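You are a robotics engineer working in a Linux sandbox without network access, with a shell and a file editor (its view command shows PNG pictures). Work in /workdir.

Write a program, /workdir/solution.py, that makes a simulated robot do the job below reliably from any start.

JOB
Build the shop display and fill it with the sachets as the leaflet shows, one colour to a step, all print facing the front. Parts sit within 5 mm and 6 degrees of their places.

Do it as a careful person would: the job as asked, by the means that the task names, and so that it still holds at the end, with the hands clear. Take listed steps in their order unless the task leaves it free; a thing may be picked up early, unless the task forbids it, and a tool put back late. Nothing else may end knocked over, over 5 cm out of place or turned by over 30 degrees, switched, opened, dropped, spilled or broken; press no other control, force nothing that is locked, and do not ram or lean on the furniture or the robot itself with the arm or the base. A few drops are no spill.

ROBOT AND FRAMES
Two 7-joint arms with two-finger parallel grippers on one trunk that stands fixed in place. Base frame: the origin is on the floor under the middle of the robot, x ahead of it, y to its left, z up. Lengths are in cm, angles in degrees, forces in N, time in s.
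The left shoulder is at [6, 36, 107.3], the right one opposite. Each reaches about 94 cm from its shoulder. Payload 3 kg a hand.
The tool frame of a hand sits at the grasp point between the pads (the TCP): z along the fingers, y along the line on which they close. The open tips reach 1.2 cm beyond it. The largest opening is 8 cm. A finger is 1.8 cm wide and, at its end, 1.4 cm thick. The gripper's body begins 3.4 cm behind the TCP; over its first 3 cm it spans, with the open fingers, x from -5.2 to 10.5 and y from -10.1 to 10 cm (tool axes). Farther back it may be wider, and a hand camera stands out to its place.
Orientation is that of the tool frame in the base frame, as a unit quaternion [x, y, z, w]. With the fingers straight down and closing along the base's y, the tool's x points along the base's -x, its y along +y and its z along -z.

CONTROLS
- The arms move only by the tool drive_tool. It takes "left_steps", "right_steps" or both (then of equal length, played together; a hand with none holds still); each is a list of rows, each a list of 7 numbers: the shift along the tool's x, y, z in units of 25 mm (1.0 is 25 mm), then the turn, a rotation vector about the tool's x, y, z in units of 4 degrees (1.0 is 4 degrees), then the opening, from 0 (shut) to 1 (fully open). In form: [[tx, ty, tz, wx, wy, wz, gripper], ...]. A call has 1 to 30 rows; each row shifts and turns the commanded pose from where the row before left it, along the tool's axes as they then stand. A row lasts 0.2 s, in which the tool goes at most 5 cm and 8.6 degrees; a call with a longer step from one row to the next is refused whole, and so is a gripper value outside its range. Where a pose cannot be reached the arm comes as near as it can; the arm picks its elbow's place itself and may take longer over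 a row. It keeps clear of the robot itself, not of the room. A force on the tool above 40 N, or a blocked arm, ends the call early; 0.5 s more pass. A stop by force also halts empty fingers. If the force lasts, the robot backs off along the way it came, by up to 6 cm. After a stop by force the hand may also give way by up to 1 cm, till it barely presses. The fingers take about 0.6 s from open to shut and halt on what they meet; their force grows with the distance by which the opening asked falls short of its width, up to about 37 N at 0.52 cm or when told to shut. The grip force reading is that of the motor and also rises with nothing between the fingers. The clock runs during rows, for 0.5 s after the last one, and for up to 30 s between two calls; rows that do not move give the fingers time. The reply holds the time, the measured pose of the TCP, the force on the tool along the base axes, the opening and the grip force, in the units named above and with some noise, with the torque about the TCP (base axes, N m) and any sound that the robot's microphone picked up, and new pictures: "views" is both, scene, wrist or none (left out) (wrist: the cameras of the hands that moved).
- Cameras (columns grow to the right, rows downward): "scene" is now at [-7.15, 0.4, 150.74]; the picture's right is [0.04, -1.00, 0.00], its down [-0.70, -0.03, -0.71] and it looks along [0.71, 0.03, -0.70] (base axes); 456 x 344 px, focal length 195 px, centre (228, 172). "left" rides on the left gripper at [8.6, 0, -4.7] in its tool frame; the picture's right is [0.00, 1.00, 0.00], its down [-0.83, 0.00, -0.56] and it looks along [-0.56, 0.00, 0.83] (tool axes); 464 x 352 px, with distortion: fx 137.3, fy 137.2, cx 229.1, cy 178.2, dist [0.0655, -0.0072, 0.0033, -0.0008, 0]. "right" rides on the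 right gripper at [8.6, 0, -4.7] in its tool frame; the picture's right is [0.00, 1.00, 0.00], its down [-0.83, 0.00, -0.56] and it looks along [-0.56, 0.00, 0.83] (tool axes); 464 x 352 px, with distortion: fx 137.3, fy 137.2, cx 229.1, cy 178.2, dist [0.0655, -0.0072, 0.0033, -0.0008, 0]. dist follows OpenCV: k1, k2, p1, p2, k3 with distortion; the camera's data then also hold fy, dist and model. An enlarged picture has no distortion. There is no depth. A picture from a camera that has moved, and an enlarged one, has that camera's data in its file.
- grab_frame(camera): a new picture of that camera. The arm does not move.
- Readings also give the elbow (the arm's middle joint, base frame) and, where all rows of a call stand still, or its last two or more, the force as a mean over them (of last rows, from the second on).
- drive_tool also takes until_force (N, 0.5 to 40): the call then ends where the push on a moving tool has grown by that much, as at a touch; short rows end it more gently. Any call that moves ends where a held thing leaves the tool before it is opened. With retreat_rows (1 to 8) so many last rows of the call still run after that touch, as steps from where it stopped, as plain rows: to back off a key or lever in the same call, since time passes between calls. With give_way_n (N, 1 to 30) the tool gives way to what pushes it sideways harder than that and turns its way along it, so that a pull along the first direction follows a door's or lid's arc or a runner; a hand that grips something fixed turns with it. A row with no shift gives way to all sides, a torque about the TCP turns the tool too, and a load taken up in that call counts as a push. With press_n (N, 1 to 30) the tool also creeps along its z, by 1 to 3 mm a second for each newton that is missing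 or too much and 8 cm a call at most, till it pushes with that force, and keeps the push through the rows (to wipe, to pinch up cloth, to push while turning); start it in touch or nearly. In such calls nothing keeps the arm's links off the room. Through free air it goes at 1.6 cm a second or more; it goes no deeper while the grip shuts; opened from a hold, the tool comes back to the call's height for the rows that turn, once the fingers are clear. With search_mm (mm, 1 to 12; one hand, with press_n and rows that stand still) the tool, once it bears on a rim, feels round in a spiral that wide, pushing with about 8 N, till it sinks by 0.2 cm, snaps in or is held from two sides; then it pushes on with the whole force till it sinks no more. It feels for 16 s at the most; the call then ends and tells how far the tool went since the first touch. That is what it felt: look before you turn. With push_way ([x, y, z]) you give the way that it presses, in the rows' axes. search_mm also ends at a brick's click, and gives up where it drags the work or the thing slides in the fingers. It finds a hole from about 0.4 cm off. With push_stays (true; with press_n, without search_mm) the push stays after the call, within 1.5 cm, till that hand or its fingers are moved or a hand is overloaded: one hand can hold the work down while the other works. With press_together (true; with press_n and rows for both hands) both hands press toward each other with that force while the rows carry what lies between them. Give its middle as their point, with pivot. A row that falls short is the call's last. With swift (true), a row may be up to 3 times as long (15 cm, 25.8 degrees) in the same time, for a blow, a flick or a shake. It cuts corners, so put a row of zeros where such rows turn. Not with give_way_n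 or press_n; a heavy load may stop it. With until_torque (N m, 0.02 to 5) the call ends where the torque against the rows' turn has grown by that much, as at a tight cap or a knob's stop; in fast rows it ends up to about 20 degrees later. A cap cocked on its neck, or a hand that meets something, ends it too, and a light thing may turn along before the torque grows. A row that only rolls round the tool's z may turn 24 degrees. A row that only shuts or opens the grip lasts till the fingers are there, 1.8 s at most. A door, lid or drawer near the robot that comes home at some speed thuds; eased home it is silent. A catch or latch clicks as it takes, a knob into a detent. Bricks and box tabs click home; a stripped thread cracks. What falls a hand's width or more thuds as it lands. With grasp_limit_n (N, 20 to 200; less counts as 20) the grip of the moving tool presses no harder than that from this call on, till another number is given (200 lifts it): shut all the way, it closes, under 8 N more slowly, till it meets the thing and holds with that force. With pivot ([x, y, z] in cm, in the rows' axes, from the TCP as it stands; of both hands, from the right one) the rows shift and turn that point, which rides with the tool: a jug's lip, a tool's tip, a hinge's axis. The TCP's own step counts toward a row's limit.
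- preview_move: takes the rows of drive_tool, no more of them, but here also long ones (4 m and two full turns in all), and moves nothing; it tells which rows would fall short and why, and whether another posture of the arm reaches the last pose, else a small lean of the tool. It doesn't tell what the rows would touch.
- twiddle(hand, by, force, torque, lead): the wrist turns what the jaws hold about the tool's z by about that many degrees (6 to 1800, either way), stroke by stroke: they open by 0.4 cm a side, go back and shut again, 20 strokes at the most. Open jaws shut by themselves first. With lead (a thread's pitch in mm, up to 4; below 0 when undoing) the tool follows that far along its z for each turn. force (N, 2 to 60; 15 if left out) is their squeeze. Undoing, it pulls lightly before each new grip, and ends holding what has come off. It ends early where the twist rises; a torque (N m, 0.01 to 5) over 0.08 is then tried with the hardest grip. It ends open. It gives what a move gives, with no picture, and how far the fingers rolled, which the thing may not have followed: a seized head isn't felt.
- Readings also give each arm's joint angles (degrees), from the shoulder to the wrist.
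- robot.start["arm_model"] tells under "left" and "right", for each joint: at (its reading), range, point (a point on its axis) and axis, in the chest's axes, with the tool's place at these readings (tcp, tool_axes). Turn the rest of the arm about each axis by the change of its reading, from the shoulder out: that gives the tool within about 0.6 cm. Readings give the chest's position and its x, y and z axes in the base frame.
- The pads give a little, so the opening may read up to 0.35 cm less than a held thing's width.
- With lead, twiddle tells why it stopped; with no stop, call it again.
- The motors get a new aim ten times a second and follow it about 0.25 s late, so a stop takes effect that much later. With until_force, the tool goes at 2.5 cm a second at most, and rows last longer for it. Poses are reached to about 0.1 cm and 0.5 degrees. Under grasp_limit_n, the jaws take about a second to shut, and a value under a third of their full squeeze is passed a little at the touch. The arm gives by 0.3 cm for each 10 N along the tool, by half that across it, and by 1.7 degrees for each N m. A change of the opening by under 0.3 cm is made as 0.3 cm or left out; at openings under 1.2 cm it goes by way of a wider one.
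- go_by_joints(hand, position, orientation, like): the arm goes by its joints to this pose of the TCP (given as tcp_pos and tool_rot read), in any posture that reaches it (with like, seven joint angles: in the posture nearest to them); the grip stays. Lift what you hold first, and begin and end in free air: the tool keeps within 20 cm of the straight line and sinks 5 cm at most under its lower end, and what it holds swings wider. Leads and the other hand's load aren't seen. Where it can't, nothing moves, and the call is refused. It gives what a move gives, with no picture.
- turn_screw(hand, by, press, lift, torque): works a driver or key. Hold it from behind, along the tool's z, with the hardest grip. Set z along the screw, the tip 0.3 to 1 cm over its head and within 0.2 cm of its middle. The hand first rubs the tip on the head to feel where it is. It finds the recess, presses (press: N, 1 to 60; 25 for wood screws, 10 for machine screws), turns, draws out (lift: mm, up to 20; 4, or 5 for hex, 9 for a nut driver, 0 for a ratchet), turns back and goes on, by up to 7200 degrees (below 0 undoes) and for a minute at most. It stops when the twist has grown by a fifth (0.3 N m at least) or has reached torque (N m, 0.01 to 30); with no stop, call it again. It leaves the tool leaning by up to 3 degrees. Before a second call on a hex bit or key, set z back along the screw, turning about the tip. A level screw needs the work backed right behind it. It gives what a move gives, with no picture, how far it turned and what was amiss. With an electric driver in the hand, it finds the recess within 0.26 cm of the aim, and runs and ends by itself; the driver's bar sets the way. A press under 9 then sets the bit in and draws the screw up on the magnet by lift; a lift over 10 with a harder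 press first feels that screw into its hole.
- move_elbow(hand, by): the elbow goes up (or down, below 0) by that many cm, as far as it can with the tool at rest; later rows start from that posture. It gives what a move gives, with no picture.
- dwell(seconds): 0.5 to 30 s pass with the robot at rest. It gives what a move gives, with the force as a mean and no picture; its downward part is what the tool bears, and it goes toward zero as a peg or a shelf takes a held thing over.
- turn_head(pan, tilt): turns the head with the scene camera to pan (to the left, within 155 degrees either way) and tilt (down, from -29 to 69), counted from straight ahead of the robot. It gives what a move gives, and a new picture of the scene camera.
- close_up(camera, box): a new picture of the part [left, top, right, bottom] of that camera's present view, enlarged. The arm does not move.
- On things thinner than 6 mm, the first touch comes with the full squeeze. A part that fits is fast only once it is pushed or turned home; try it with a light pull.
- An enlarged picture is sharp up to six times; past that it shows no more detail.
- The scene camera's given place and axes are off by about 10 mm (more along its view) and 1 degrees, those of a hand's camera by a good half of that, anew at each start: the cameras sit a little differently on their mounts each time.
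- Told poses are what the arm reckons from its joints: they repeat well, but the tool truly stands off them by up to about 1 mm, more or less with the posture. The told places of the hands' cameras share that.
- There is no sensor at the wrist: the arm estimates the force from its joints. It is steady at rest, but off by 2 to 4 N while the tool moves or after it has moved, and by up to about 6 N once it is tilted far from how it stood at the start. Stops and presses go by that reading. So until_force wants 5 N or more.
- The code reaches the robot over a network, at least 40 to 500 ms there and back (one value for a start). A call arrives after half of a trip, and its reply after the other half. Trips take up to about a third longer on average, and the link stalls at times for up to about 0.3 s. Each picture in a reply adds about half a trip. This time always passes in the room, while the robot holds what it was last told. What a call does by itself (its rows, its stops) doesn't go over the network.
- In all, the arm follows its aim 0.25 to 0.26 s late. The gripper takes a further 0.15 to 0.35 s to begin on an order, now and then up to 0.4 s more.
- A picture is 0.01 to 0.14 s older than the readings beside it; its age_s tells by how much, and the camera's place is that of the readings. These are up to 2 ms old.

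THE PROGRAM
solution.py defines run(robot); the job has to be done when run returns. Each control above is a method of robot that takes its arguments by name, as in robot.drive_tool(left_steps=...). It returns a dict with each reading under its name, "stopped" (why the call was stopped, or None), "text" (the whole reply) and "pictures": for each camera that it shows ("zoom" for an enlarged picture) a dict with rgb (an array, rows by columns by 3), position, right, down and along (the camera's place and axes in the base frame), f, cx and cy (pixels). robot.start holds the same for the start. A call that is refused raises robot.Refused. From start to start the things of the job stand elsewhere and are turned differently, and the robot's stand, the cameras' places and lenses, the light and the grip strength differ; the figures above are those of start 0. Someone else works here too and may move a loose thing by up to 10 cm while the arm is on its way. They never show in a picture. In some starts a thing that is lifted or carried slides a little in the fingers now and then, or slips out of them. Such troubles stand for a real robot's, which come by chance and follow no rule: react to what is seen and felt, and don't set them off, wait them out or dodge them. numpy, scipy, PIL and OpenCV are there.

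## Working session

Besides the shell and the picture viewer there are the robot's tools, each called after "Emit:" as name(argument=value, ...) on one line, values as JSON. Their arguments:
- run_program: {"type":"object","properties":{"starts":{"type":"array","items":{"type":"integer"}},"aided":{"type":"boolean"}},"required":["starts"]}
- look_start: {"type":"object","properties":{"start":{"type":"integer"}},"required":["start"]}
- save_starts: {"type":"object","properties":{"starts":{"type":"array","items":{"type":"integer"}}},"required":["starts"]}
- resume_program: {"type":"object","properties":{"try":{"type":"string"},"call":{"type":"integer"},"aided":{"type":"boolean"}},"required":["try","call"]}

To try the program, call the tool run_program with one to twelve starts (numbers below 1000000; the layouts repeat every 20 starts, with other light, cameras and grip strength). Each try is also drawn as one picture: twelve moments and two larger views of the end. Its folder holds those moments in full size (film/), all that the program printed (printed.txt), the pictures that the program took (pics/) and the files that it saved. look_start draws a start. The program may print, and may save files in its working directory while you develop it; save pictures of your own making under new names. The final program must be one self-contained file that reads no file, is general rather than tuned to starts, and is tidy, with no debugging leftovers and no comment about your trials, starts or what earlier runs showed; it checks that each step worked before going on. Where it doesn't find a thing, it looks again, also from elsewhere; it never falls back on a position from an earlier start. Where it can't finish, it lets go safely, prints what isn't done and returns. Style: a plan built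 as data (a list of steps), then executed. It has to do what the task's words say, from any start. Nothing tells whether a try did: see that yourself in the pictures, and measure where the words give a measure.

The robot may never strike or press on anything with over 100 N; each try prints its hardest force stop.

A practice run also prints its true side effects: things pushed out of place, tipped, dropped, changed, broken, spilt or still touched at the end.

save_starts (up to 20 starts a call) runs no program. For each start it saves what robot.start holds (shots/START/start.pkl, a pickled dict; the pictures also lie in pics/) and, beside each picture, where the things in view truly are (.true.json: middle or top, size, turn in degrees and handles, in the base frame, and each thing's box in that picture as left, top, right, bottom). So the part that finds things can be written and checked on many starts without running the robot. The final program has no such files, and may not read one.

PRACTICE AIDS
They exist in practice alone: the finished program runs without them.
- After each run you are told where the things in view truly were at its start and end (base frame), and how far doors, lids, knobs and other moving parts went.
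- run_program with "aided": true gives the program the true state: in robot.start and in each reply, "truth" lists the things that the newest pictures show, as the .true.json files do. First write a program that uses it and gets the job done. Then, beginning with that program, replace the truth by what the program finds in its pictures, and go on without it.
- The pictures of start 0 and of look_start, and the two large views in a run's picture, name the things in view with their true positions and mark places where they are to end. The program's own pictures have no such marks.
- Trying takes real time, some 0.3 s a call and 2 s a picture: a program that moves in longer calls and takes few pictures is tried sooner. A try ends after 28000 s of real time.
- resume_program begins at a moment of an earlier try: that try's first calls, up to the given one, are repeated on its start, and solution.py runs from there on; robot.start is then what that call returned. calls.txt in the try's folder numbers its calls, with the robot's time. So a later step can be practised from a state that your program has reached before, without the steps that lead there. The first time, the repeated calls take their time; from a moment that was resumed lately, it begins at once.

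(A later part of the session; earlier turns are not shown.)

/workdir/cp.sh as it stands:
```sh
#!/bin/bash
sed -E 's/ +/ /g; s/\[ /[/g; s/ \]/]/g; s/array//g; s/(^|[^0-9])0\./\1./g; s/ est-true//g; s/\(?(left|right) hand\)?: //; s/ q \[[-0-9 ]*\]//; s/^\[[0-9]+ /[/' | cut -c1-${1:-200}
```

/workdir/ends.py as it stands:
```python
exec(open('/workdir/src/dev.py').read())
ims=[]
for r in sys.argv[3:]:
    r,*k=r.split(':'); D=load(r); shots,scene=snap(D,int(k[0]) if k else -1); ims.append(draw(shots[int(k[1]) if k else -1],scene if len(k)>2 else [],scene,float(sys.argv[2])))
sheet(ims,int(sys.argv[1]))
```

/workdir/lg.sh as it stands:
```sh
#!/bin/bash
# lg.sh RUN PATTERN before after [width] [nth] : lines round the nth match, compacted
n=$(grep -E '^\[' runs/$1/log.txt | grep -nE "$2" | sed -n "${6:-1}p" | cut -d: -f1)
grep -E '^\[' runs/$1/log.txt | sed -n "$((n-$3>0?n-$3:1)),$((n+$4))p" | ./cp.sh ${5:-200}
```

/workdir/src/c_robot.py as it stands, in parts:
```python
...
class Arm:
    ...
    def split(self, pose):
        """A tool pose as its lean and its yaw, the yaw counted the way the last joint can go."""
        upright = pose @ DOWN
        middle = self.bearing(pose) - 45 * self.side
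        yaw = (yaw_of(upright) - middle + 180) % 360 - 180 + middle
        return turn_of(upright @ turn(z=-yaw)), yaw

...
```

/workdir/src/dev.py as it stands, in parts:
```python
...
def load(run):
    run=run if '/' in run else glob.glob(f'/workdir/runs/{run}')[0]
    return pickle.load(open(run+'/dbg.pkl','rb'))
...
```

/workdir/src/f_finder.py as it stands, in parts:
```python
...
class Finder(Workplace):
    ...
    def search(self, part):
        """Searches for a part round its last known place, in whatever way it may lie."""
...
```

Emit:
run_program(starts=[38,23,29,36])

```text
start 38: the program ran to its end; ended at 1036 s after 479 calls; force stops 0; side effects: none; picture: runs/019_start38/film.png
truly, at the start (base frame, cm): display base middle [80.9, -6.5, 73.0], turned -90.0 degrees; stepped side middle [76.3, -45.3, 79.0], turned -90.0 degrees; stepped side middle [76.3, -49.7, 79.0], turned -90.0 degrees; pocket rail middle [84.9, 30.3, 74.0], turned 0.0 degrees; pocket rail middle [84.9, 25.3, 74.0], turned 0.0 degrees; pocket rail middle [84.9, 20.3, 74.0], turned 0.0 degrees; pocket rail middle [85.0, 15.3, 74.0], turned 0.0 degrees; pocket rail middle [85.0, 10.3, 74.0], turned 0.0 degrees; moringa sachet middle [78.3, -36.4, 77.8], turned -90.0 degrees; moringa sachet middle [71.1, -27.0, 77.8], turned -90.0 degrees; roselle sachet middle [81.9, -36.4, 77.8], turned -90.0 degrees; roselle sachet middle [74.7, -27.0, 77.8], turned -90.0 degrees; lemongrass sachet middle [67.5, -27.0, 77.8], turned -90.0 degrees; lemongrass sachet middle [74.7, -36.4, 77.8], turned -90.0 degrees; blue pea sachet middle [71.1, -36.4, 77.8], turned -90.0 degrees; blue pea sachet middle [81.9, -27.0, 77.8], turned -90.0 degrees
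truly, at the end (base frame, cm): display base middle [65.2, -7.1, 73.0], turned -90.0 degrees; stepped side middle [66.8, 2.7, 79.0], turned -90.0 degrees; stepped side middle [66.8, -16.9, 79.0], turned -90.0 degrees; pocket rail middle [71.4, -7.0, 82.4], turned 90.0 degrees; pocket rail middle [68.4, -7.0, 80.8], turned 90.0 degrees; pocket rail middle [65.5, -7.2, 79.2], turned 90.0 degrees; pocket rail middle [62.4, -7.1, 77.6], turned 90.0 degrees; pocket rail middle [59.5, -7.1, 76.0], turned 90.0 degrees; moringa sachet middle [59.3, -11.7, 80.4], turned -90.0 degrees; moringa sachet middle [59.8, -2.3, 80.4], turned -90.0 degrees; roselle sachet middle [62.7, -11.7, 82.0], turned -90.0 degrees; roselle sachet middle [62.3, -2.3, 82.0], turned -90.0 degrees; lemongrass sachet middle [65.4, -2.4, 83.6], turned -90.0 degrees; lemongrass sachet middle [65.4, -11.8, 83.6], turned -90.0 degrees; blue pea sachet middle [68.3, -11.7, 85.2], turned -90.0 degrees; blue pea sachet middle [68.8, -2.3, 85.2], turned -90.0 degrees
Setback: the left hand does not reach its place.
Setback: the left hand does not reach its place.
Setback: the left hand does not reach its place.
Not done: set in the steeping tag

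start 23: the program ran to its end; ended at 849 s after 449 calls; force stops 1, the hardest at 40 N; side effects: display brewing is still touched; picture: runs/019_start23/film.png
truly, at the start (base frame, cm): display base middle [72.8, 3.4, 73.0], turned -89.0 degrees; stepped side middle [65.7, -35.1, 79.0], turned -93.0 degrees; stepped side middle [65.5, -39.5, 79.0], turned -93.0 degrees; pocket rail middle [73.3, 41.0, 74.0], turned 0.0 degrees; pocket rail middle [73.3, 36.0, 74.0], turned 0.0 degrees; pocket rail middle [73.3, 31.0, 74.0], turned 0.0 degrees; pocket rail middle [73.3, 26.0, 74.0], turned 0.0 degrees; pocket rail middle [73.3, 21.0, 74.0], turned 0.0 degrees; moringa sachet middle [68.2, -26.3, 77.8], turned -93.0 degrees; moringa sachet middle [61.4, -16.6, 77.8], turned -93.0 degrees; roselle sachet middle [71.8, -26.4, 77.8], turned -93.0 degrees; roselle sachet middle [65.0, -16.7, 77.8], turned -93.0 degrees; lemongrass sachet middle [57.8, -16.4, 77.8], turned -93.0 degrees; lemongrass sachet middle [64.6, -26.1, 77.8], turned -93.0 degrees; blue pea sachet middle [61.0, -26.0, 77.8], turned -93.0 degrees; blue pea sachet middle [72.2, -17.1, 77.8], turned -93.0 degrees
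truly, at the end (base frame, cm): display base middle [59.9, 3.0, 73.0], turned -89.0 degrees; stepped side middle [61.1, 12.9, 79.0], turned -89.0 degrees; stepped side middle [61.5, -6.8, 79.0], turned -89.0 degrees; pocket rail middle [65.9, 3.3, 82.4], turned -89.0 degrees; pocket rail middle [62.9, 3.1, 80.8], turned -89.0 degrees; pocket rail middle [60.0, 3.1, 79.2], turned -89.0 degrees; pocket rail middle [56.9, 2.9, 77.6], turned -89.0 degrees; pocket rail middle [53.9, 2.8, 76.0], turned -89.0 degrees; moringa sachet middle [54.0, -1.8, 80.4], turned -89.0 degrees; moringa sachet middle [54.2, 7.4, 80.4], turned -89.0 degrees; roselle sachet middle [57.0, -1.9, 82.0], turned -89.0 degrees; roselle sachet middle [56.8, 7.6, 82.0], turned -89.0 degrees; lemongrass sachet middle [59.7, 7.9, 83.6], turned -89.0 degrees; lemongrass sachet middle [60.0, -1.5, 83.6], turned -89.0 degrees; blue pea sachet middle [63.0, -1.5, 85.2], turned -89.0 degrees; blue pea sachet middle [62.5, 7.9, 85.2], turned -89.0 degrees
Setback: the rail was not caught by the fingers.
Setback: the left hand met something on its way.
Setback: the left hand does not reach its place.
Setback: the left hand does not reach its place.
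Setback: the left hand does not reach its place.
Setback: the left hand does not reach its place.
Setback: the left hand does not reach its place.
Not done: set in the steeping tag

start 29: the program ran to its end; ended at 826 s after 430 calls; force stops 1, the hardest at 40 N; side effects: none; picture: runs/019_start29/film.png
truly, at the start (base frame, cm): display base middle [66.3, 3.7, 73.0], turned -87.0 degrees; stepped side middle [61.6, -35.9, 79.0], turned -86.0 degrees; stepped side middle [62.0, -40.3, 79.0], turned -86.0 degrees; pocket rail middle [68.8, 40.3, 74.0], turned 0.0 degrees; pocket rail middle [68.8, 35.3, 74.0], turned 0.0 degrees; pocket rail middle [68.8, 30.3, 74.0], turned 0.0 degrees; pocket rail middle [68.8, 25.3, 74.0], turned 0.0 degrees; pocket rail middle [68.8, 20.3, 74.0], turned 0.0 degrees; moringa sachet middle [63.0, -26.9, 77.8], turned -86.0 degrees; moringa sachet middle [55.2, -18.1, 77.8], turned -86.0 degrees; roselle sachet middle [66.6, -26.7, 77.8], turned -86.0 degrees; roselle sachet middle [58.8, -17.8, 77.8], turned -86.0 degrees; lemongrass sachet middle [51.6, -18.3, 77.8], turned -86.0 degrees; lemongrass sachet middle [59.4, -27.2, 77.8], turned -86.0 degrees; blue pea sachet middle [55.9, -27.4, 77.8], turned -86.0 degrees; blue pea sachet middle [66.0, -17.3, 77.8], turned -86.0 degrees
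truly, at the end (base frame, cm): display base middle [56.6, 2.7, 73.0], turned -86.0 degrees; stepped side middle [57.5, 12.7, 79.0], turned -86.0 degrees; stepped side middle [58.8, -7.0, 79.0], turned -86.0 degrees; pocket rail middle [62.8, 3.0, 82.4], turned -86.0 degrees; pocket rail middle [59.8, 2.8, 80.8], turned -86.0 degrees; pocket rail middle [56.8, 2.6, 79.2], turned -86.0 degrees; pocket rail middle [53.8, 2.5, 77.6], turned -86.0 degrees; pocket rail middle [50.8, 2.3, 76.0], turned -86.0 degrees; moringa sachet middle [51.5, -2.3, 80.4], turned -86.0 degrees; moringa sachet middle [50.8, 6.9, 80.4], turned -86.0 degrees; roselle sachet middle [54.1, -2.3, 82.1], turned -86.0 degrees; roselle sachet middle [53.8, 7.2, 82.0], turned -86.0 degrees; lemongrass sachet middle [56.8, 7.3, 83.6], turned -86.0 degrees; lemongrass sachet middle [57.4, -2.1, 83.6], turned -86.0 degrees; blue pea sachet middle [60.4, -1.9, 85.2], turned -86.0 degrees; blue pea sachet middle [59.8, 7.6, 85.2], turned -86.0 degrees
Setback: the left hand does not reach its place.
Setback: the right hand met something on its way.
Setback: the left hand does not reach its place.
Not done: set in the steeping tag

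start 36: the program ran to its end; ended at 1229 s after 565 calls; force stops 0; side effects: none; picture: runs/019_start36/film.png
truly, at the start (base frame, cm): display base middle [80.3, -1.4, 73.0], turned -92.0 degrees; stepped side middle [76.3, -40.3, 79.0], turned -90.0 degrees; stepped side middle [76.3, -44.7, 79.0], turned -90.0 degrees; pocket rail middle [81.7, 36.5, 74.0], turned 0.0 degrees; pocket rail middle [81.7, 31.5, 74.0], turned 0.0 degrees; pocket rail middle [81.6, 26.5, 74.0], turned 0.0 degrees; pocket rail middle [81.6, 21.5, 74.0], turned 0.0 degrees; pocket rail middle [81.6, 16.5, 74.0], turned 0.0 degrees; moringa sachet middle [78.3, -31.4, 77.8], turned -90.0 degrees; moringa sachet middle [71.1, -22.0, 77.8], turned -90.0 degrees; roselle sachet middle [81.9, -31.4, 77.8], turned -90.0 degrees; roselle sachet middle [74.7, -22.0, 77.8], turned -90.0 degrees; lemongrass sachet middle [67.5, -22.0, 77.8], turned -90.0 degrees; lemongrass sachet middle [74.7, -31.4, 77.8], turned -90.0 degrees; blue pea sachet middle [71.1, -31.4, 77.8], turned -90.0 degrees; blue pea sachet middle [81.9, -22.0, 77.8], turned -90.0 degrees
truly, at the end (base frame, cm): display base middle [63.4, 2.7, 73.0], turned -86.0 degrees; stepped side middle [64.2, 12.8, 79.0], turned -86.0 degrees; stepped side middle [65.6, -7.3, 79.0], turned -86.0 degrees; pocket rail middle [69.6, 3.1, 82.4], turned 94.0 degrees; pocket rail middle [66.5, 2.9, 80.8], turned 94.0 degrees; pocket rail middle [63.6, 2.6, 79.2], turned 94.0 degrees; pocket rail middle [60.6, 2.5, 77.6], turned 94.0 degrees; pocket rail middle [57.6, 2.3, 76.0], turned 94.0 degrees; moringa sachet middle [58.3, -2.3, 80.4], turned -86.0 degrees; moringa sachet middle [57.7, 7.1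, 80.4], turned -86.0 degrees; roselle sachet middle [60.5, -2.2, 82.0], turned -86.0 degrees; roselle sachet middle [59.9, 7.1, 82.0], turned -86.0 degrees; lemongrass sachet middle [63.6, 7.5, 83.7], turned -86.0 degrees; lemongrass sachet middle [63.5, -2.0, 83.6], turned -86.0 degrees; blue pea sachet middle [66.4, -1.8, 85.2], turned -86.0 degrees; blue pea sachet middle [65.8, 7.5, 85.2], turned -86.0 degrees
Setback: the header does not go into its slot.
Setback: the header does not show in its place.
Setback: the rack is not to be found.
Setback: the rack is not to be found.
Setback: the rack is not to be found.
Not done: slide the rack back
```

```bash
cd /workdir; grep -E '^\[' runs/019_start38/log.txt | grep -A14 "STEP 28" | sed -E 's/ +/ /g' | cut -c1-330 | tail -8; echo; ./lg.sh 019_start23 TROUBLE 9 0 200; ./lg.sh 019_start23 TROUBLE 6 0 260 2; echo;  ./lg.sh 019_start29 TROUBLE 4 0 260 2
```

```text
[933 c444 s101] mv l [69.66 25.71 77.9 ] err [-0.02 -0. 0.06] 0.3 F [ 0.7 -0.2 0. ] w 6.96 q [ 21 42 -13 120 -10 -12 24]
[940 c445 s101] mv l [ 55.87 -9.85 111.59] err [-0.04 0.01 0.04] 0.4 F [ 0.9 -1.1 -0.7] w 6.96 q [ 40 11 7 104 -32 47 65]
[941 c446 s101] mv l [ 55.01 -12.07 78.59] err [-0.01 0. 26.68] 0.2 F [ 0.3 -1.3 2.3] w 6.96 q [ 41 16 6 105 -36 42 71] EXTRA {'left hand out of reach, approached as far as the arm can': 'row 4 (row 4: the arm would meet the other arm; short by 0.7 cm and 0.0 degrees)'}
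[941 c446 s101] TROUBLE the left hand does not reach its place
[948 c447 s102] mv r [ 52. -62. 104.] err [ 0. 0.02 -0.01] 0.4 F [-1.7 -1.4 0.6] w 7.95 q [-33 -1 3 125 0 56 -29]
[952 c448 s102] mv l [56. 8. 94.] err [0.04 0.01 0.04] 0.2 F [-0.7 -0.3 2.1] w 6.96 q [ 21 13 7 121 -2 45 1]
[956 c449 s102] mv r [ 48.07 -12.37 108.76] err [-0.03 0.1 -0.12] 0.2 F [-3. -1.2 2.1] w 7.95 q [ 0 -20 24 140 33 47 -66]
[956 c451 s102] inspect white tag [18.27 18.27 18.27 18.27] [ 0.03 -0. 3.3 0. 150.49 0. ] 

[c169 s42] grip rail left .24 (0, 0, 1.35, .8, .53) [. . 2.7 127.28 127.28 .] .0 3.8
[c170 s42] mv l [73.25 40.95 79.8] err [-.12 .06 -.07] .4 F [.8 .7 .6] w 3.8
[c171 s42] look rail True .96 41.86 
[c172 s43] mv l [73.22 41.03 79.8] err [-.09 -.02 -.05] .4 F [.8 .6 .6] w 3.8
[c173 s43] mv l [73.22 41.03 75.3] err [-.04 .01 .01] .4 F [1.5 -.4 .] w 3.8
[c174 s43] mv l [73.22 41.03 75.3] err [-.04 .04 -.01] .4 F [.5 -.9 -.1] w .0
[c175 s43] mv l [73.22 41.03 75.3] err [-.04 .04 -.01] .4 F [.5 -.9 .] w 3.8
[c176 s43] mv l [73.22 41.03 79.8] err [-.05 -. .02] .4 F [.2 .3 1.2] w 3.8
[c177 s43] mv l [73.22 41.03 84.8] err [. .03 -.04] .3 F [.2 -.1 .2] w 3.8
[c177 s43] TROUBLE the rail was not caught by the fingers
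[c435 s100] mv l [58.13 36.55 80.4] err [-.01 .03 -.07] .4 F [-.1 -.1 -1.1] w 7.95
[c436 s100] mv l [58.13 36.55 75.9] err [-.01 .03 .04] .4 F [-.4 -1.7 -.3] w 7.95
[c437 s100] mv l [58.13 36.55 75.9] err [. .04 .06] .2 F [1.7 -1.1 -1.3] w 6.96
[c438 s100] mv l [58.15 36.55 77.9] err [.07 .05 .02] .2 F [1.1 .1 -2.2] w 6.96
[c439 s100] mv l [49.78 -2.16 111.66] err [8.32 38.75 -14.16] 1.2 F [-.3 -1.5 .] w 6.96 EXTRA {'left hand out of reach, approached as far as the arm can': 'row 9 (row 9: joint 6, 7 at its end (1 is at the shoulder); short by 2.1 cm and .0 degrees)'}
[c440 s100] mv l [49.78 -2.16 78.66] err [8.5 38.79 -3.35] 1.4 F [2. -2. 2.7] w 6.96 STOP row 12 the force on the tool passed its limit at 40 N (the readings are from after the stop) EXTRA {'left hand out of reach, approached as far as the arm can': 'row 11 (r
[c440 s100] TROUBLE the left hand met something on its way

[c403 s96] mv l [46.79 -3.06 111.59] err [-.03 .15 .18] .1 F [-.9 1. -.8] w 6.95
[c404 s96] mv l [46.79 -3.06 78.59] err [.04 .03 23.26] .9 F [1.9 3.6 4.8] w 6.95 EXTRA {'left hand out of reach, approached as far as the arm can': 'row 5 (row 5: the arm would meet the other arm; short by 1.8 cm and .0 degrees)'}
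[c404 s96] TROUBLE the left hand does not reach its place
[c405 s97] mv r [52. -62. 104.] err [-10.14 45.77 2.38] 55.5 F [-4.5 -9.5 3.1] w 8.0 STOP row 5 the force on the tool passed its limit at 40 N (the readings are from after the stop) (hand on the other arm) EXTRA {'stops so far': '1, the hardest at 40 N'}
[c405 s97] TROUBLE the right hand met something on its way
```

View /workdir/runs/019_start23/film.png

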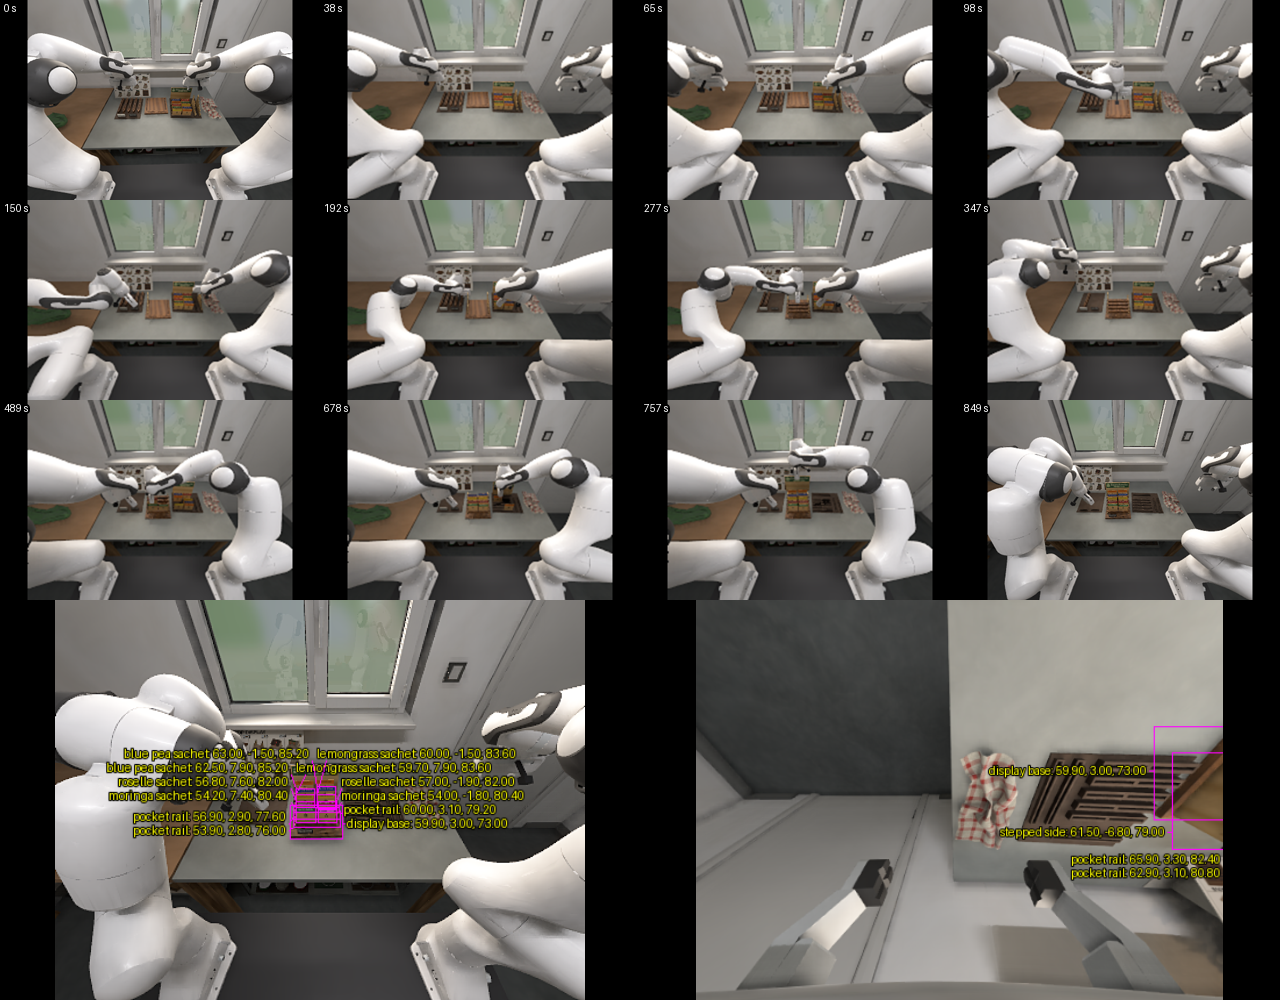

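```bash
cd /workdir && ./lg.sh 019_start36 "STEP 24" 0 400 190 | grep -vE "^\[c[0-9]+ s[0-9]+\] mv|follow base" | head -48; grep -hE "entry (header|black)" -A2 runs/019_start{38,23,29}/log.txt | grep -E "entry|seat" | ./cp.sh
```

```text
[c360 s84] STEP 24 draw the header within reach
[c363 s85] follow rack [.92] [-.14 .14 . . . -.09] 
[c365 s86] follow rack [.75] [.15 -.14 . . . -.56] 
[c372 s86] follow rack [.93] [.19 .04 . . . -.69] 
[c372 s87] STEP 25 set in the header
[c375 s88] follow rack [.92] [.13 -.06 . . . .18] 
[c375 s88] look header True .89 22.16 
[c382 s89] inhand [-. .22 .05 .65 -. -.] [-33, -34] [.04, .35] 
[c385 s90] entry header 0 False 2.9 [.05 .01 -.03] [.9 1.3 .7]
[c389 s90] inhand [-. .11 .08 .32 . .] [-41, -44] [.04, .29] 
[c392 s91] entry header .12 False 2.96 [-.04 .14 -.01] [-1. .7 -.8]
[c396 s91] inhand [-. -2.49 -.06 -6.36 -. -.] [-42, -40] [.08, .24] 
[c400 s92] entry header .2 True 2.04 [.04 .14 .01] [-1.6 3.1 10.2]
[c401 s92] seat [.11 .21 .6 -.7 -.27 .05] [. 6.3 11.8]
[c405 s92] inhand [. -1.84 -.02 -4.97 . -.] [-44, -34] [.05, .42] 
[c410 s93] entry header .3 True 1.67 [-. .01 -.05] [-.6 .8 4.7]
[c411 s93] seat [-.12 .28 .54 -.62 .01 .3] [.8 7.3 11.2]
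[c415 s93] inhand [-. .14 -.08 .46 . .] [-39, -50] [.03, .34] 
[c420 s94] entry header .4 True 1.43 [.01 . -.1] [-.8 -1.5 -1.4]
[c421 s94] seat [.15 .24 .81 -.41 -.2 -.09] [.3 3.1 1.9]
[c424 s94] TROUBLE the header does not go into its slot
[c429 s95] inspect header [-67.52 -74.9 -44.17 -41.1] [. 1.56 17.27 -118.9 118.9 16.35] 
[c433 s96] inspect header [-102.67 -108.45 -112.32 -105.4] [. 1.86 18.24 -115.48 115.48 22.01] 
[c437 s97] inhand [. -.58 .03 -1.76 . -.] [-43, -49] [.03, .11] 
[c441 s98] entry header 0 True 1.36 [.04 .05 .01] [-.8 -.8 -.9]
[c442 s98] seat [-.01 -.15 .38 -.73 .11 -.26] [-1. 1.2 6.7]
[c447 s98] inhand [-. .02 .1 .06 -. .] [-42, -45] [.03, .08] 
[c451 s99] entry header .12 True 1.29 [.04 -.01 -.01] [.1 -2.2 -1.1]
[c452 s99] seat [.04 -.04 .29 -.76 . -.16] [.3 .8 5.5]
[c456 s99] inhand [-. -.14 -.04 -.41 -. .] [-43, -44] [.03, .12] 
[c460 s100] entry header .2 True 1.3 [-.06 -. .04] [.7 -1.3 -1.2]
[c461 s100] seat [-.02 -.08 .24 -.67 -.27 .3] [-.6 .6 5.8]
[c466 s100] let go [. .04 . -. 1.43 .] [-46, -50] [.05, .07] 
[c466 s101] placed ('header',) .05 -47.07 [-.12 -.21 . -. 1.43 -.02] 
[c466 s101] seated? [-47.07 -60.9 -51.8]
[c471 s101] let go [. -.01 . . .74 -.] [-28, -38] [.07, .04] 
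[c471 s102] seated? [-31.49 -34.04 -30.82]
[c471 s102] TROUBLE the header does not show in its place
[c486 s103] follow tray [.16, .6, .6] [-.06 1.16 . . . -1.06] 
[c486 s103] search header 283.77 .79 [72.35 -2.59 82.24 -37.26 -3.71 -5.52] 
[c487 s104] preview {'every row is in reach': ''}
[c487 s104] grip header left .4 (0, 0, 2.0, .8, .48) [. . 17.25 127.28 127.28 .] 37.43 2.0
[c489 s104] look header True .57 5.44 
[c497 s105] inspect header [78.54 -13.28 22.6 41.79] [-. .18 17.51 126.93 126.93 -.76] 
[c500 s106] inspect header [113.62 2.18 4.46 48.1] [. -.13 17.53 -127.23 -127.23 -.11] 
[c504 s107] inhand [-. -.39 .06 .51 -. .] [36, 33] [.85, .72] 
[c508 s108] entry header 0 True 1.44 [-.07 -.02 -.01] [-1.1 . -.4]
[c509 s108] seat [-.01 -.05 .14 .08 .01 -.04] [-1.9 -.1 3.1]
[c402 s91] entry header 0 True 1.29 [-.01 .03 .01] [-.2 -1.3 .7]
[c403 s91] seat [. .1 .04 -.1 . -.07] [.6 -.2 4.9]
[c432 s98] entry black tag 0 True .77 [-.03 .06 -.06] [5.5 -1.2 2.6]
[c433 s98] seat [.16 -.01 -.03 -.03 -.49 .07] [2.5 -.1 6.1]
[c407 s92] entry header 0 True 1.45 [.01 .11 .03] [.1 -1. -1.]
[c408 s92] seat [.02 .06 .03 -.21 -.08 -.01] [1.5 1.2 .9]
[c425 s97] entry black tag 0 True .79 [.01 -.01 .04] [.8 -1.3 .1]
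[c426 s97] seat [.02 -.01 .01 .24 .05 -.14] [.7 -.6 2.2]
[c372 s88] entry header 0 True 1.32 [.08 .04 -.05] [1.5 .1 .9]
[c373 s88] seat [.06 .07 .08 -.07 .23 -.31] [.5 2.4 6.3]
[c390 s93] entry black tag 0 True .71 [.04 .07 -.02] [-1.3 .7 .7]
[c391 s93] seat [.07 . . -.3 -.06 -.13] [-2. 1.5 4.7]
```

```bash
cd /workdir && ./lg.sh 019_start36 "look header" 0 7 190; OMP_NUM_THREADS=1 python3 ends.py 3 1.1 019_start36:89:0:o 019_start36:89:1:o 019_start38:90:0:o
```

```text
[c375 s88] look header True .89 22.16 
[c376 s89] mv r [83.77 -28.84 93.88] err [-. .04 .02] .3 F [.1 -.5 -1.2] w 2.96
[c377 s89] mv r [83.77 -28.84 89.38] err [-.04 .04 .08] .3 F [-.1 -.6 -.3] w 2.96
[c378 s89] mv r [83.77 -28.84 89.38] err [-.07 .04 -.02] .3 F [. -.6 1.] w .38
[c379 s89] mv r [83.98 -28.85 92.18] err [-.04 -.04 .05] 1.0 F [.5 .2 -8.4] w .44
[c380 s89] mv r [72.59 -1.84 103.47] err [-.08 -.04 .01] .3 F [1.5 . -2.1] w .58 EXTRA {'heard': 'thud'}
[c382 s89] follow base [.17, .1, .82] [-.26 4.36 . . . 6.64] 
[c382 s89] inhand [-. .22 .05 .65 -. -.] [-33, -34] [.04, .35] 
```

View /workdir/pics/m.png

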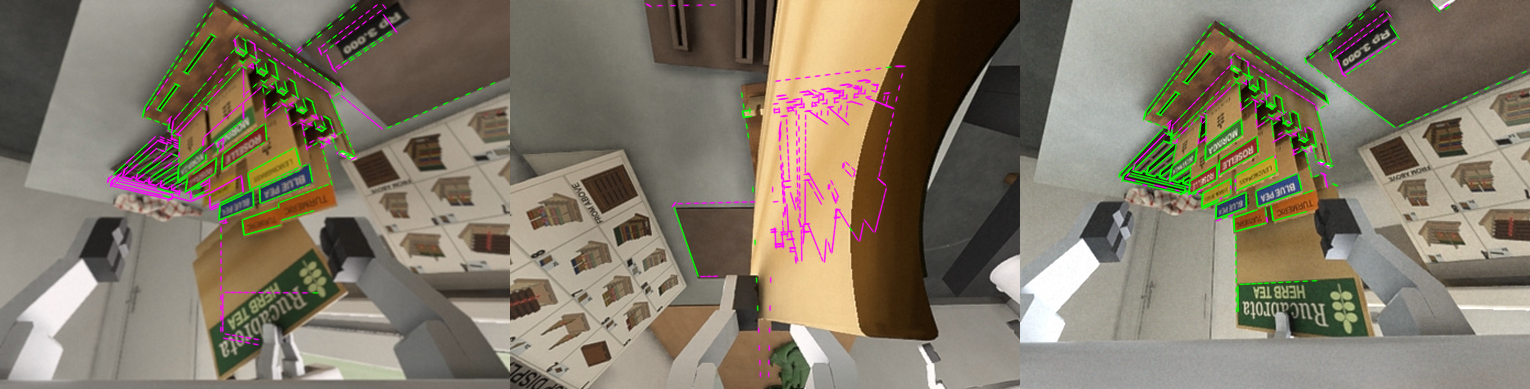

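```bash
cd /workdir && grep -E '^\[' runs/019_start23/log.txt | sed -n '/c438 /,$p' | grep -E "mv l|unw" | sed -E 's/ +/ /g; s/left hand out of reach, approached as far as the arm can//; s/ F \[[^]]*\]//' | cut -c1-250 | head -7; python3 - <<'E'
import pickle,numpy as np
np.set_printoptions(precision=2,suppress=True)
m=pickle.load(open('/workdir/shots/0/start.pkl','rb'))['arm_model']['left']
for k,v in m.items(): print(k,v)
E
for r in 38 23 29 36; do for a in l r; do grep -E "mv $a" runs/019_start$r/log.txt | head -n -8 | sed -E 's/.* q \[([^]]*)\].*/\1/' | python3 -c "
import sys,numpy as np; q=np.loadtxt(sys.stdin).astype(int); print('$r $a',q.min(0),q.max(0))"; done; done
```

```text
[829 c438 s100] mv l [58.15 36.55 77.9 ] err [0.07 0.05 0.02] 0.2 w 6.96 q [-152 -39 144 140 -39 -31 44]
[832 c439 s100] mv l [ 49.78 -2.16 111.66] err [ 8.32 38.75 -14.16] 1.2 w 6.96 q [-121 -25 104 124 -115 -32 118] EXTRA {'': 'row 9 (row 9: joint 6, 7 at its end (1 is at the shoulder); short by 2.1 cm and 0.0 degrees)'}
[835 c440 s100] mv l [49.78 -2.16 78.66] err [ 8.5 38.79 -3.35] 1.4 w 6.96 q [-161 -41 156 140 -24 -32 29] STOP row 12 (left hand): the force on the tool passed its limit at 40 N (the readings are from after the stop) EXTRA {'': 'row 11 (row 11: join
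[843 c443 s101] mv l [56. 8. 94.] err [ 2.37 28.65 -4.37] 42.4 w 6.96 q [-163 -14 150 140 -71 -13 63] EXTRA {'': 'row 7 (row 7: joint 1 at its end (1 is at the shoulder); short by 1.9 cm and 0.0 degrees)', 'stops so far': '1, the hardest at 40 N'}
[844 c444 s102] mv l [56. 8. 94.] err [ 1.94 24.7 -0.06] 36.6 w 6.96 q [-121 -30 109 123 -114 -33 118] EXTRA {'': 'row 4 (row 4: joint 6, 7 at its end (1 is at the shoulder); short by 0.8 cm and 1.0 degrees)', 'stops so far': '1, the hardest at 40 N'
[846 c445 s103] mv l [45. 22. 78.] err [ 9.81 8.31 15.73] 68.4 w 6.96 q [-120 -25 114 122 -133 -32 118] EXTRA {'': 'row 5 (row 5: joint 6, 7 at its end (1 is at the shoulder); short by 0.6 cm and 3.0 degrees)', 'stops so far': '1, the hardest at 40 N
[847 c446 s104] mv l [45. 22. 78.] err [ 8.44 7.23 15.58] 59.3 w 6.96 q [-121 -23 118 121 -141 -32 118] EXTRA {'': 'row 3 (row 3: joint 6, 7 at its end (1 is at the shoulder); short by 0.6 cm and 3.0 degrees)', 'stops so far': '1, the hardest at 40 N
at [5.29, 3.15, -0.05, 115.82, 0.0, 61.06, 5.22]
range [[-164.0, 164.0], [-99.0, 99.0], [-164.0, 164.0], [6.0, 174.0], [-164.0, 164.0], [-33.0, 179.0], [-209.0, 119.0]]
point [[6.0, 36.0, 0.0], [6.0, 36.0, 0.0], [7.73, 35.84, 31.55], [15.93, 35.09, 31.1], [53.37, 31.66, 19.72], [53.37, 31.66, 19.72], [62.12, 30.86, 9.02]]
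axis [[0.0, 0.0, -1.0], [0.0922, 0.9957, 0.0], [-0.0547, 0.0051, -0.9985], [0.0912, 0.9958, 0.0001], [-0.8713, 0.0798, 0.4843], [0.0912, 0.9958, 0.0], [0.0005, 0.0, 1.0]]
slides [False, False, False, False, False, False, False]
tcp [62.12, 30.86, -0.98]
tool_axes [[-1.0, 0.0003, 0.0005], [0.0003, 1.0, 0.0], [-0.0005, 0.0, -1.0]]
38 l [ -45  -10  -50   49  -77  -14 -162] [ 77  75  46 145  25  71 108]
38 r [-41 -14 -16  50 -45  24 -77] [ 23  63  55 150  36  79  57]
23 l [-154  -44  -15   80 -108  -32  -74] [ 20  71 152 156  44  73 119]
23 r [-54 -20 -17  62 -45  20 -66] [ 26  57  59 153  44  78  70]
29 l [ -91  -15  -17   92 -134   27 -122] [ 17  81 115 158  53  80 119]
29 r [-54 -24 -19  76 -48  15 -72] [ 24  51  54 159  49  75  76]
36 l [ -51  -25  -17   50  -91   19 -170] [ 30  72  53 152  29  77 116]
36 r [ -37  -22  -27   42  -28   22 -159] [ 31  62  40 151  34  82  87]
```

```bash
cd /workdir && for r in 23 29; do grep -E "mv l|STEP|unw" runs/019_start$r/log.txt | python3 -c "
import sys,re,numpy as np
last=np.zeros(7); step=''
for l in sys.stdin:
    if 'STEP' in l: step=l.split('STEP')[1].split()[0]; continue
    if 'unw' in l: print('unw'); continue
    q=np.array(re.search(r' q \[([^]]*)\]',l)[1].split(),int)
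    if abs(q[2]-last[2])>25 or (q[6]>115 and last[6]<=115): print(step,re.sub(' +',' ',l.split('err')[0]).split(' ',1)[1],q); last=q
" | head -11; done
```

```text
1 c12 s3] mv l [72.1 10.59 96.89]  [ -3  38  31  84 -21  63 -67]
6 c47 s15] mv l [49.9 3.19 75.32]  [ -10   47   46  125 -108   42  119]
6 c50 s15] mv l [48.47 3.24 99.24]  [-46  30  89 129 -47  53  73]
9 c98 s26] mv l [74.71 20.96 79.8 ]  [-29  68  56  84 -61  62  41]
13 c179 s44] mv l [ 52. 62. 104.]  [-114   44   97  121  -46   73    3]
unw
13 c181 s44] mv l [ 62.41 32.08 102.43]  [ -9   2  13 125  -1  44   4]
27 c415 s95] mv l [58.04 25.47 80.4 ]  [-140  -31  151  143  -15  -21   33]
28 c439 s100] mv l [ 49.78 -2.16 111.66]  [-121  -25  104  124 -115  -32  118]
28 c440 s100] mv l [49.78 -2.16 78.66]  [-161  -41  156  140  -24  -32   29]
28 c444 s102] mv l [56. 8. 94.]  [-121  -30  109  123 -114  -33  118]
1 c10 s3] mv l [58.97 8.31 96.9 ]  [  2  16  26 114  -9  51  -6]
6 c42 s14] mv l [55.01 2.9 99.24]  [-22  17  60 120 -30  46  58]
6 c44 s15] mv l [55.43 2.97 78.63]  [  0  39  34 119 -94  32 112]
6 c47 s15] mv l [46.54 2.49 75.28]  [ -23   61   61  130 -115   61  119]
6 c50 s15] mv l [45.02 2.4 99.24]  [-44  56  98 130 -69  74  90]
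9 c91 s25] mv l [70.39 20.28 79.8 ]  [-40  77  71  94 -78  70  50]
14 c180 s45] mv l [42.32 21.03 98.4 ]  [-91  80 105 158 -78  66  16]
27 c380 s91] mv l [53.63 24.66 80.4 ]  [ -71   71   71  143 -126   57   86]
27 c391 s93] mv l [46.24 7. 75.68]  [ -36   69   67  138 -124   69  116]
28 c403 s96] mv l [ 46.79 -3.06 111.59]  [-60  18 115 124 -51  57  83]
28 c407 s98] mv l [56. 8. 95.]  [-37  37  71 118 -39  54  24]
```

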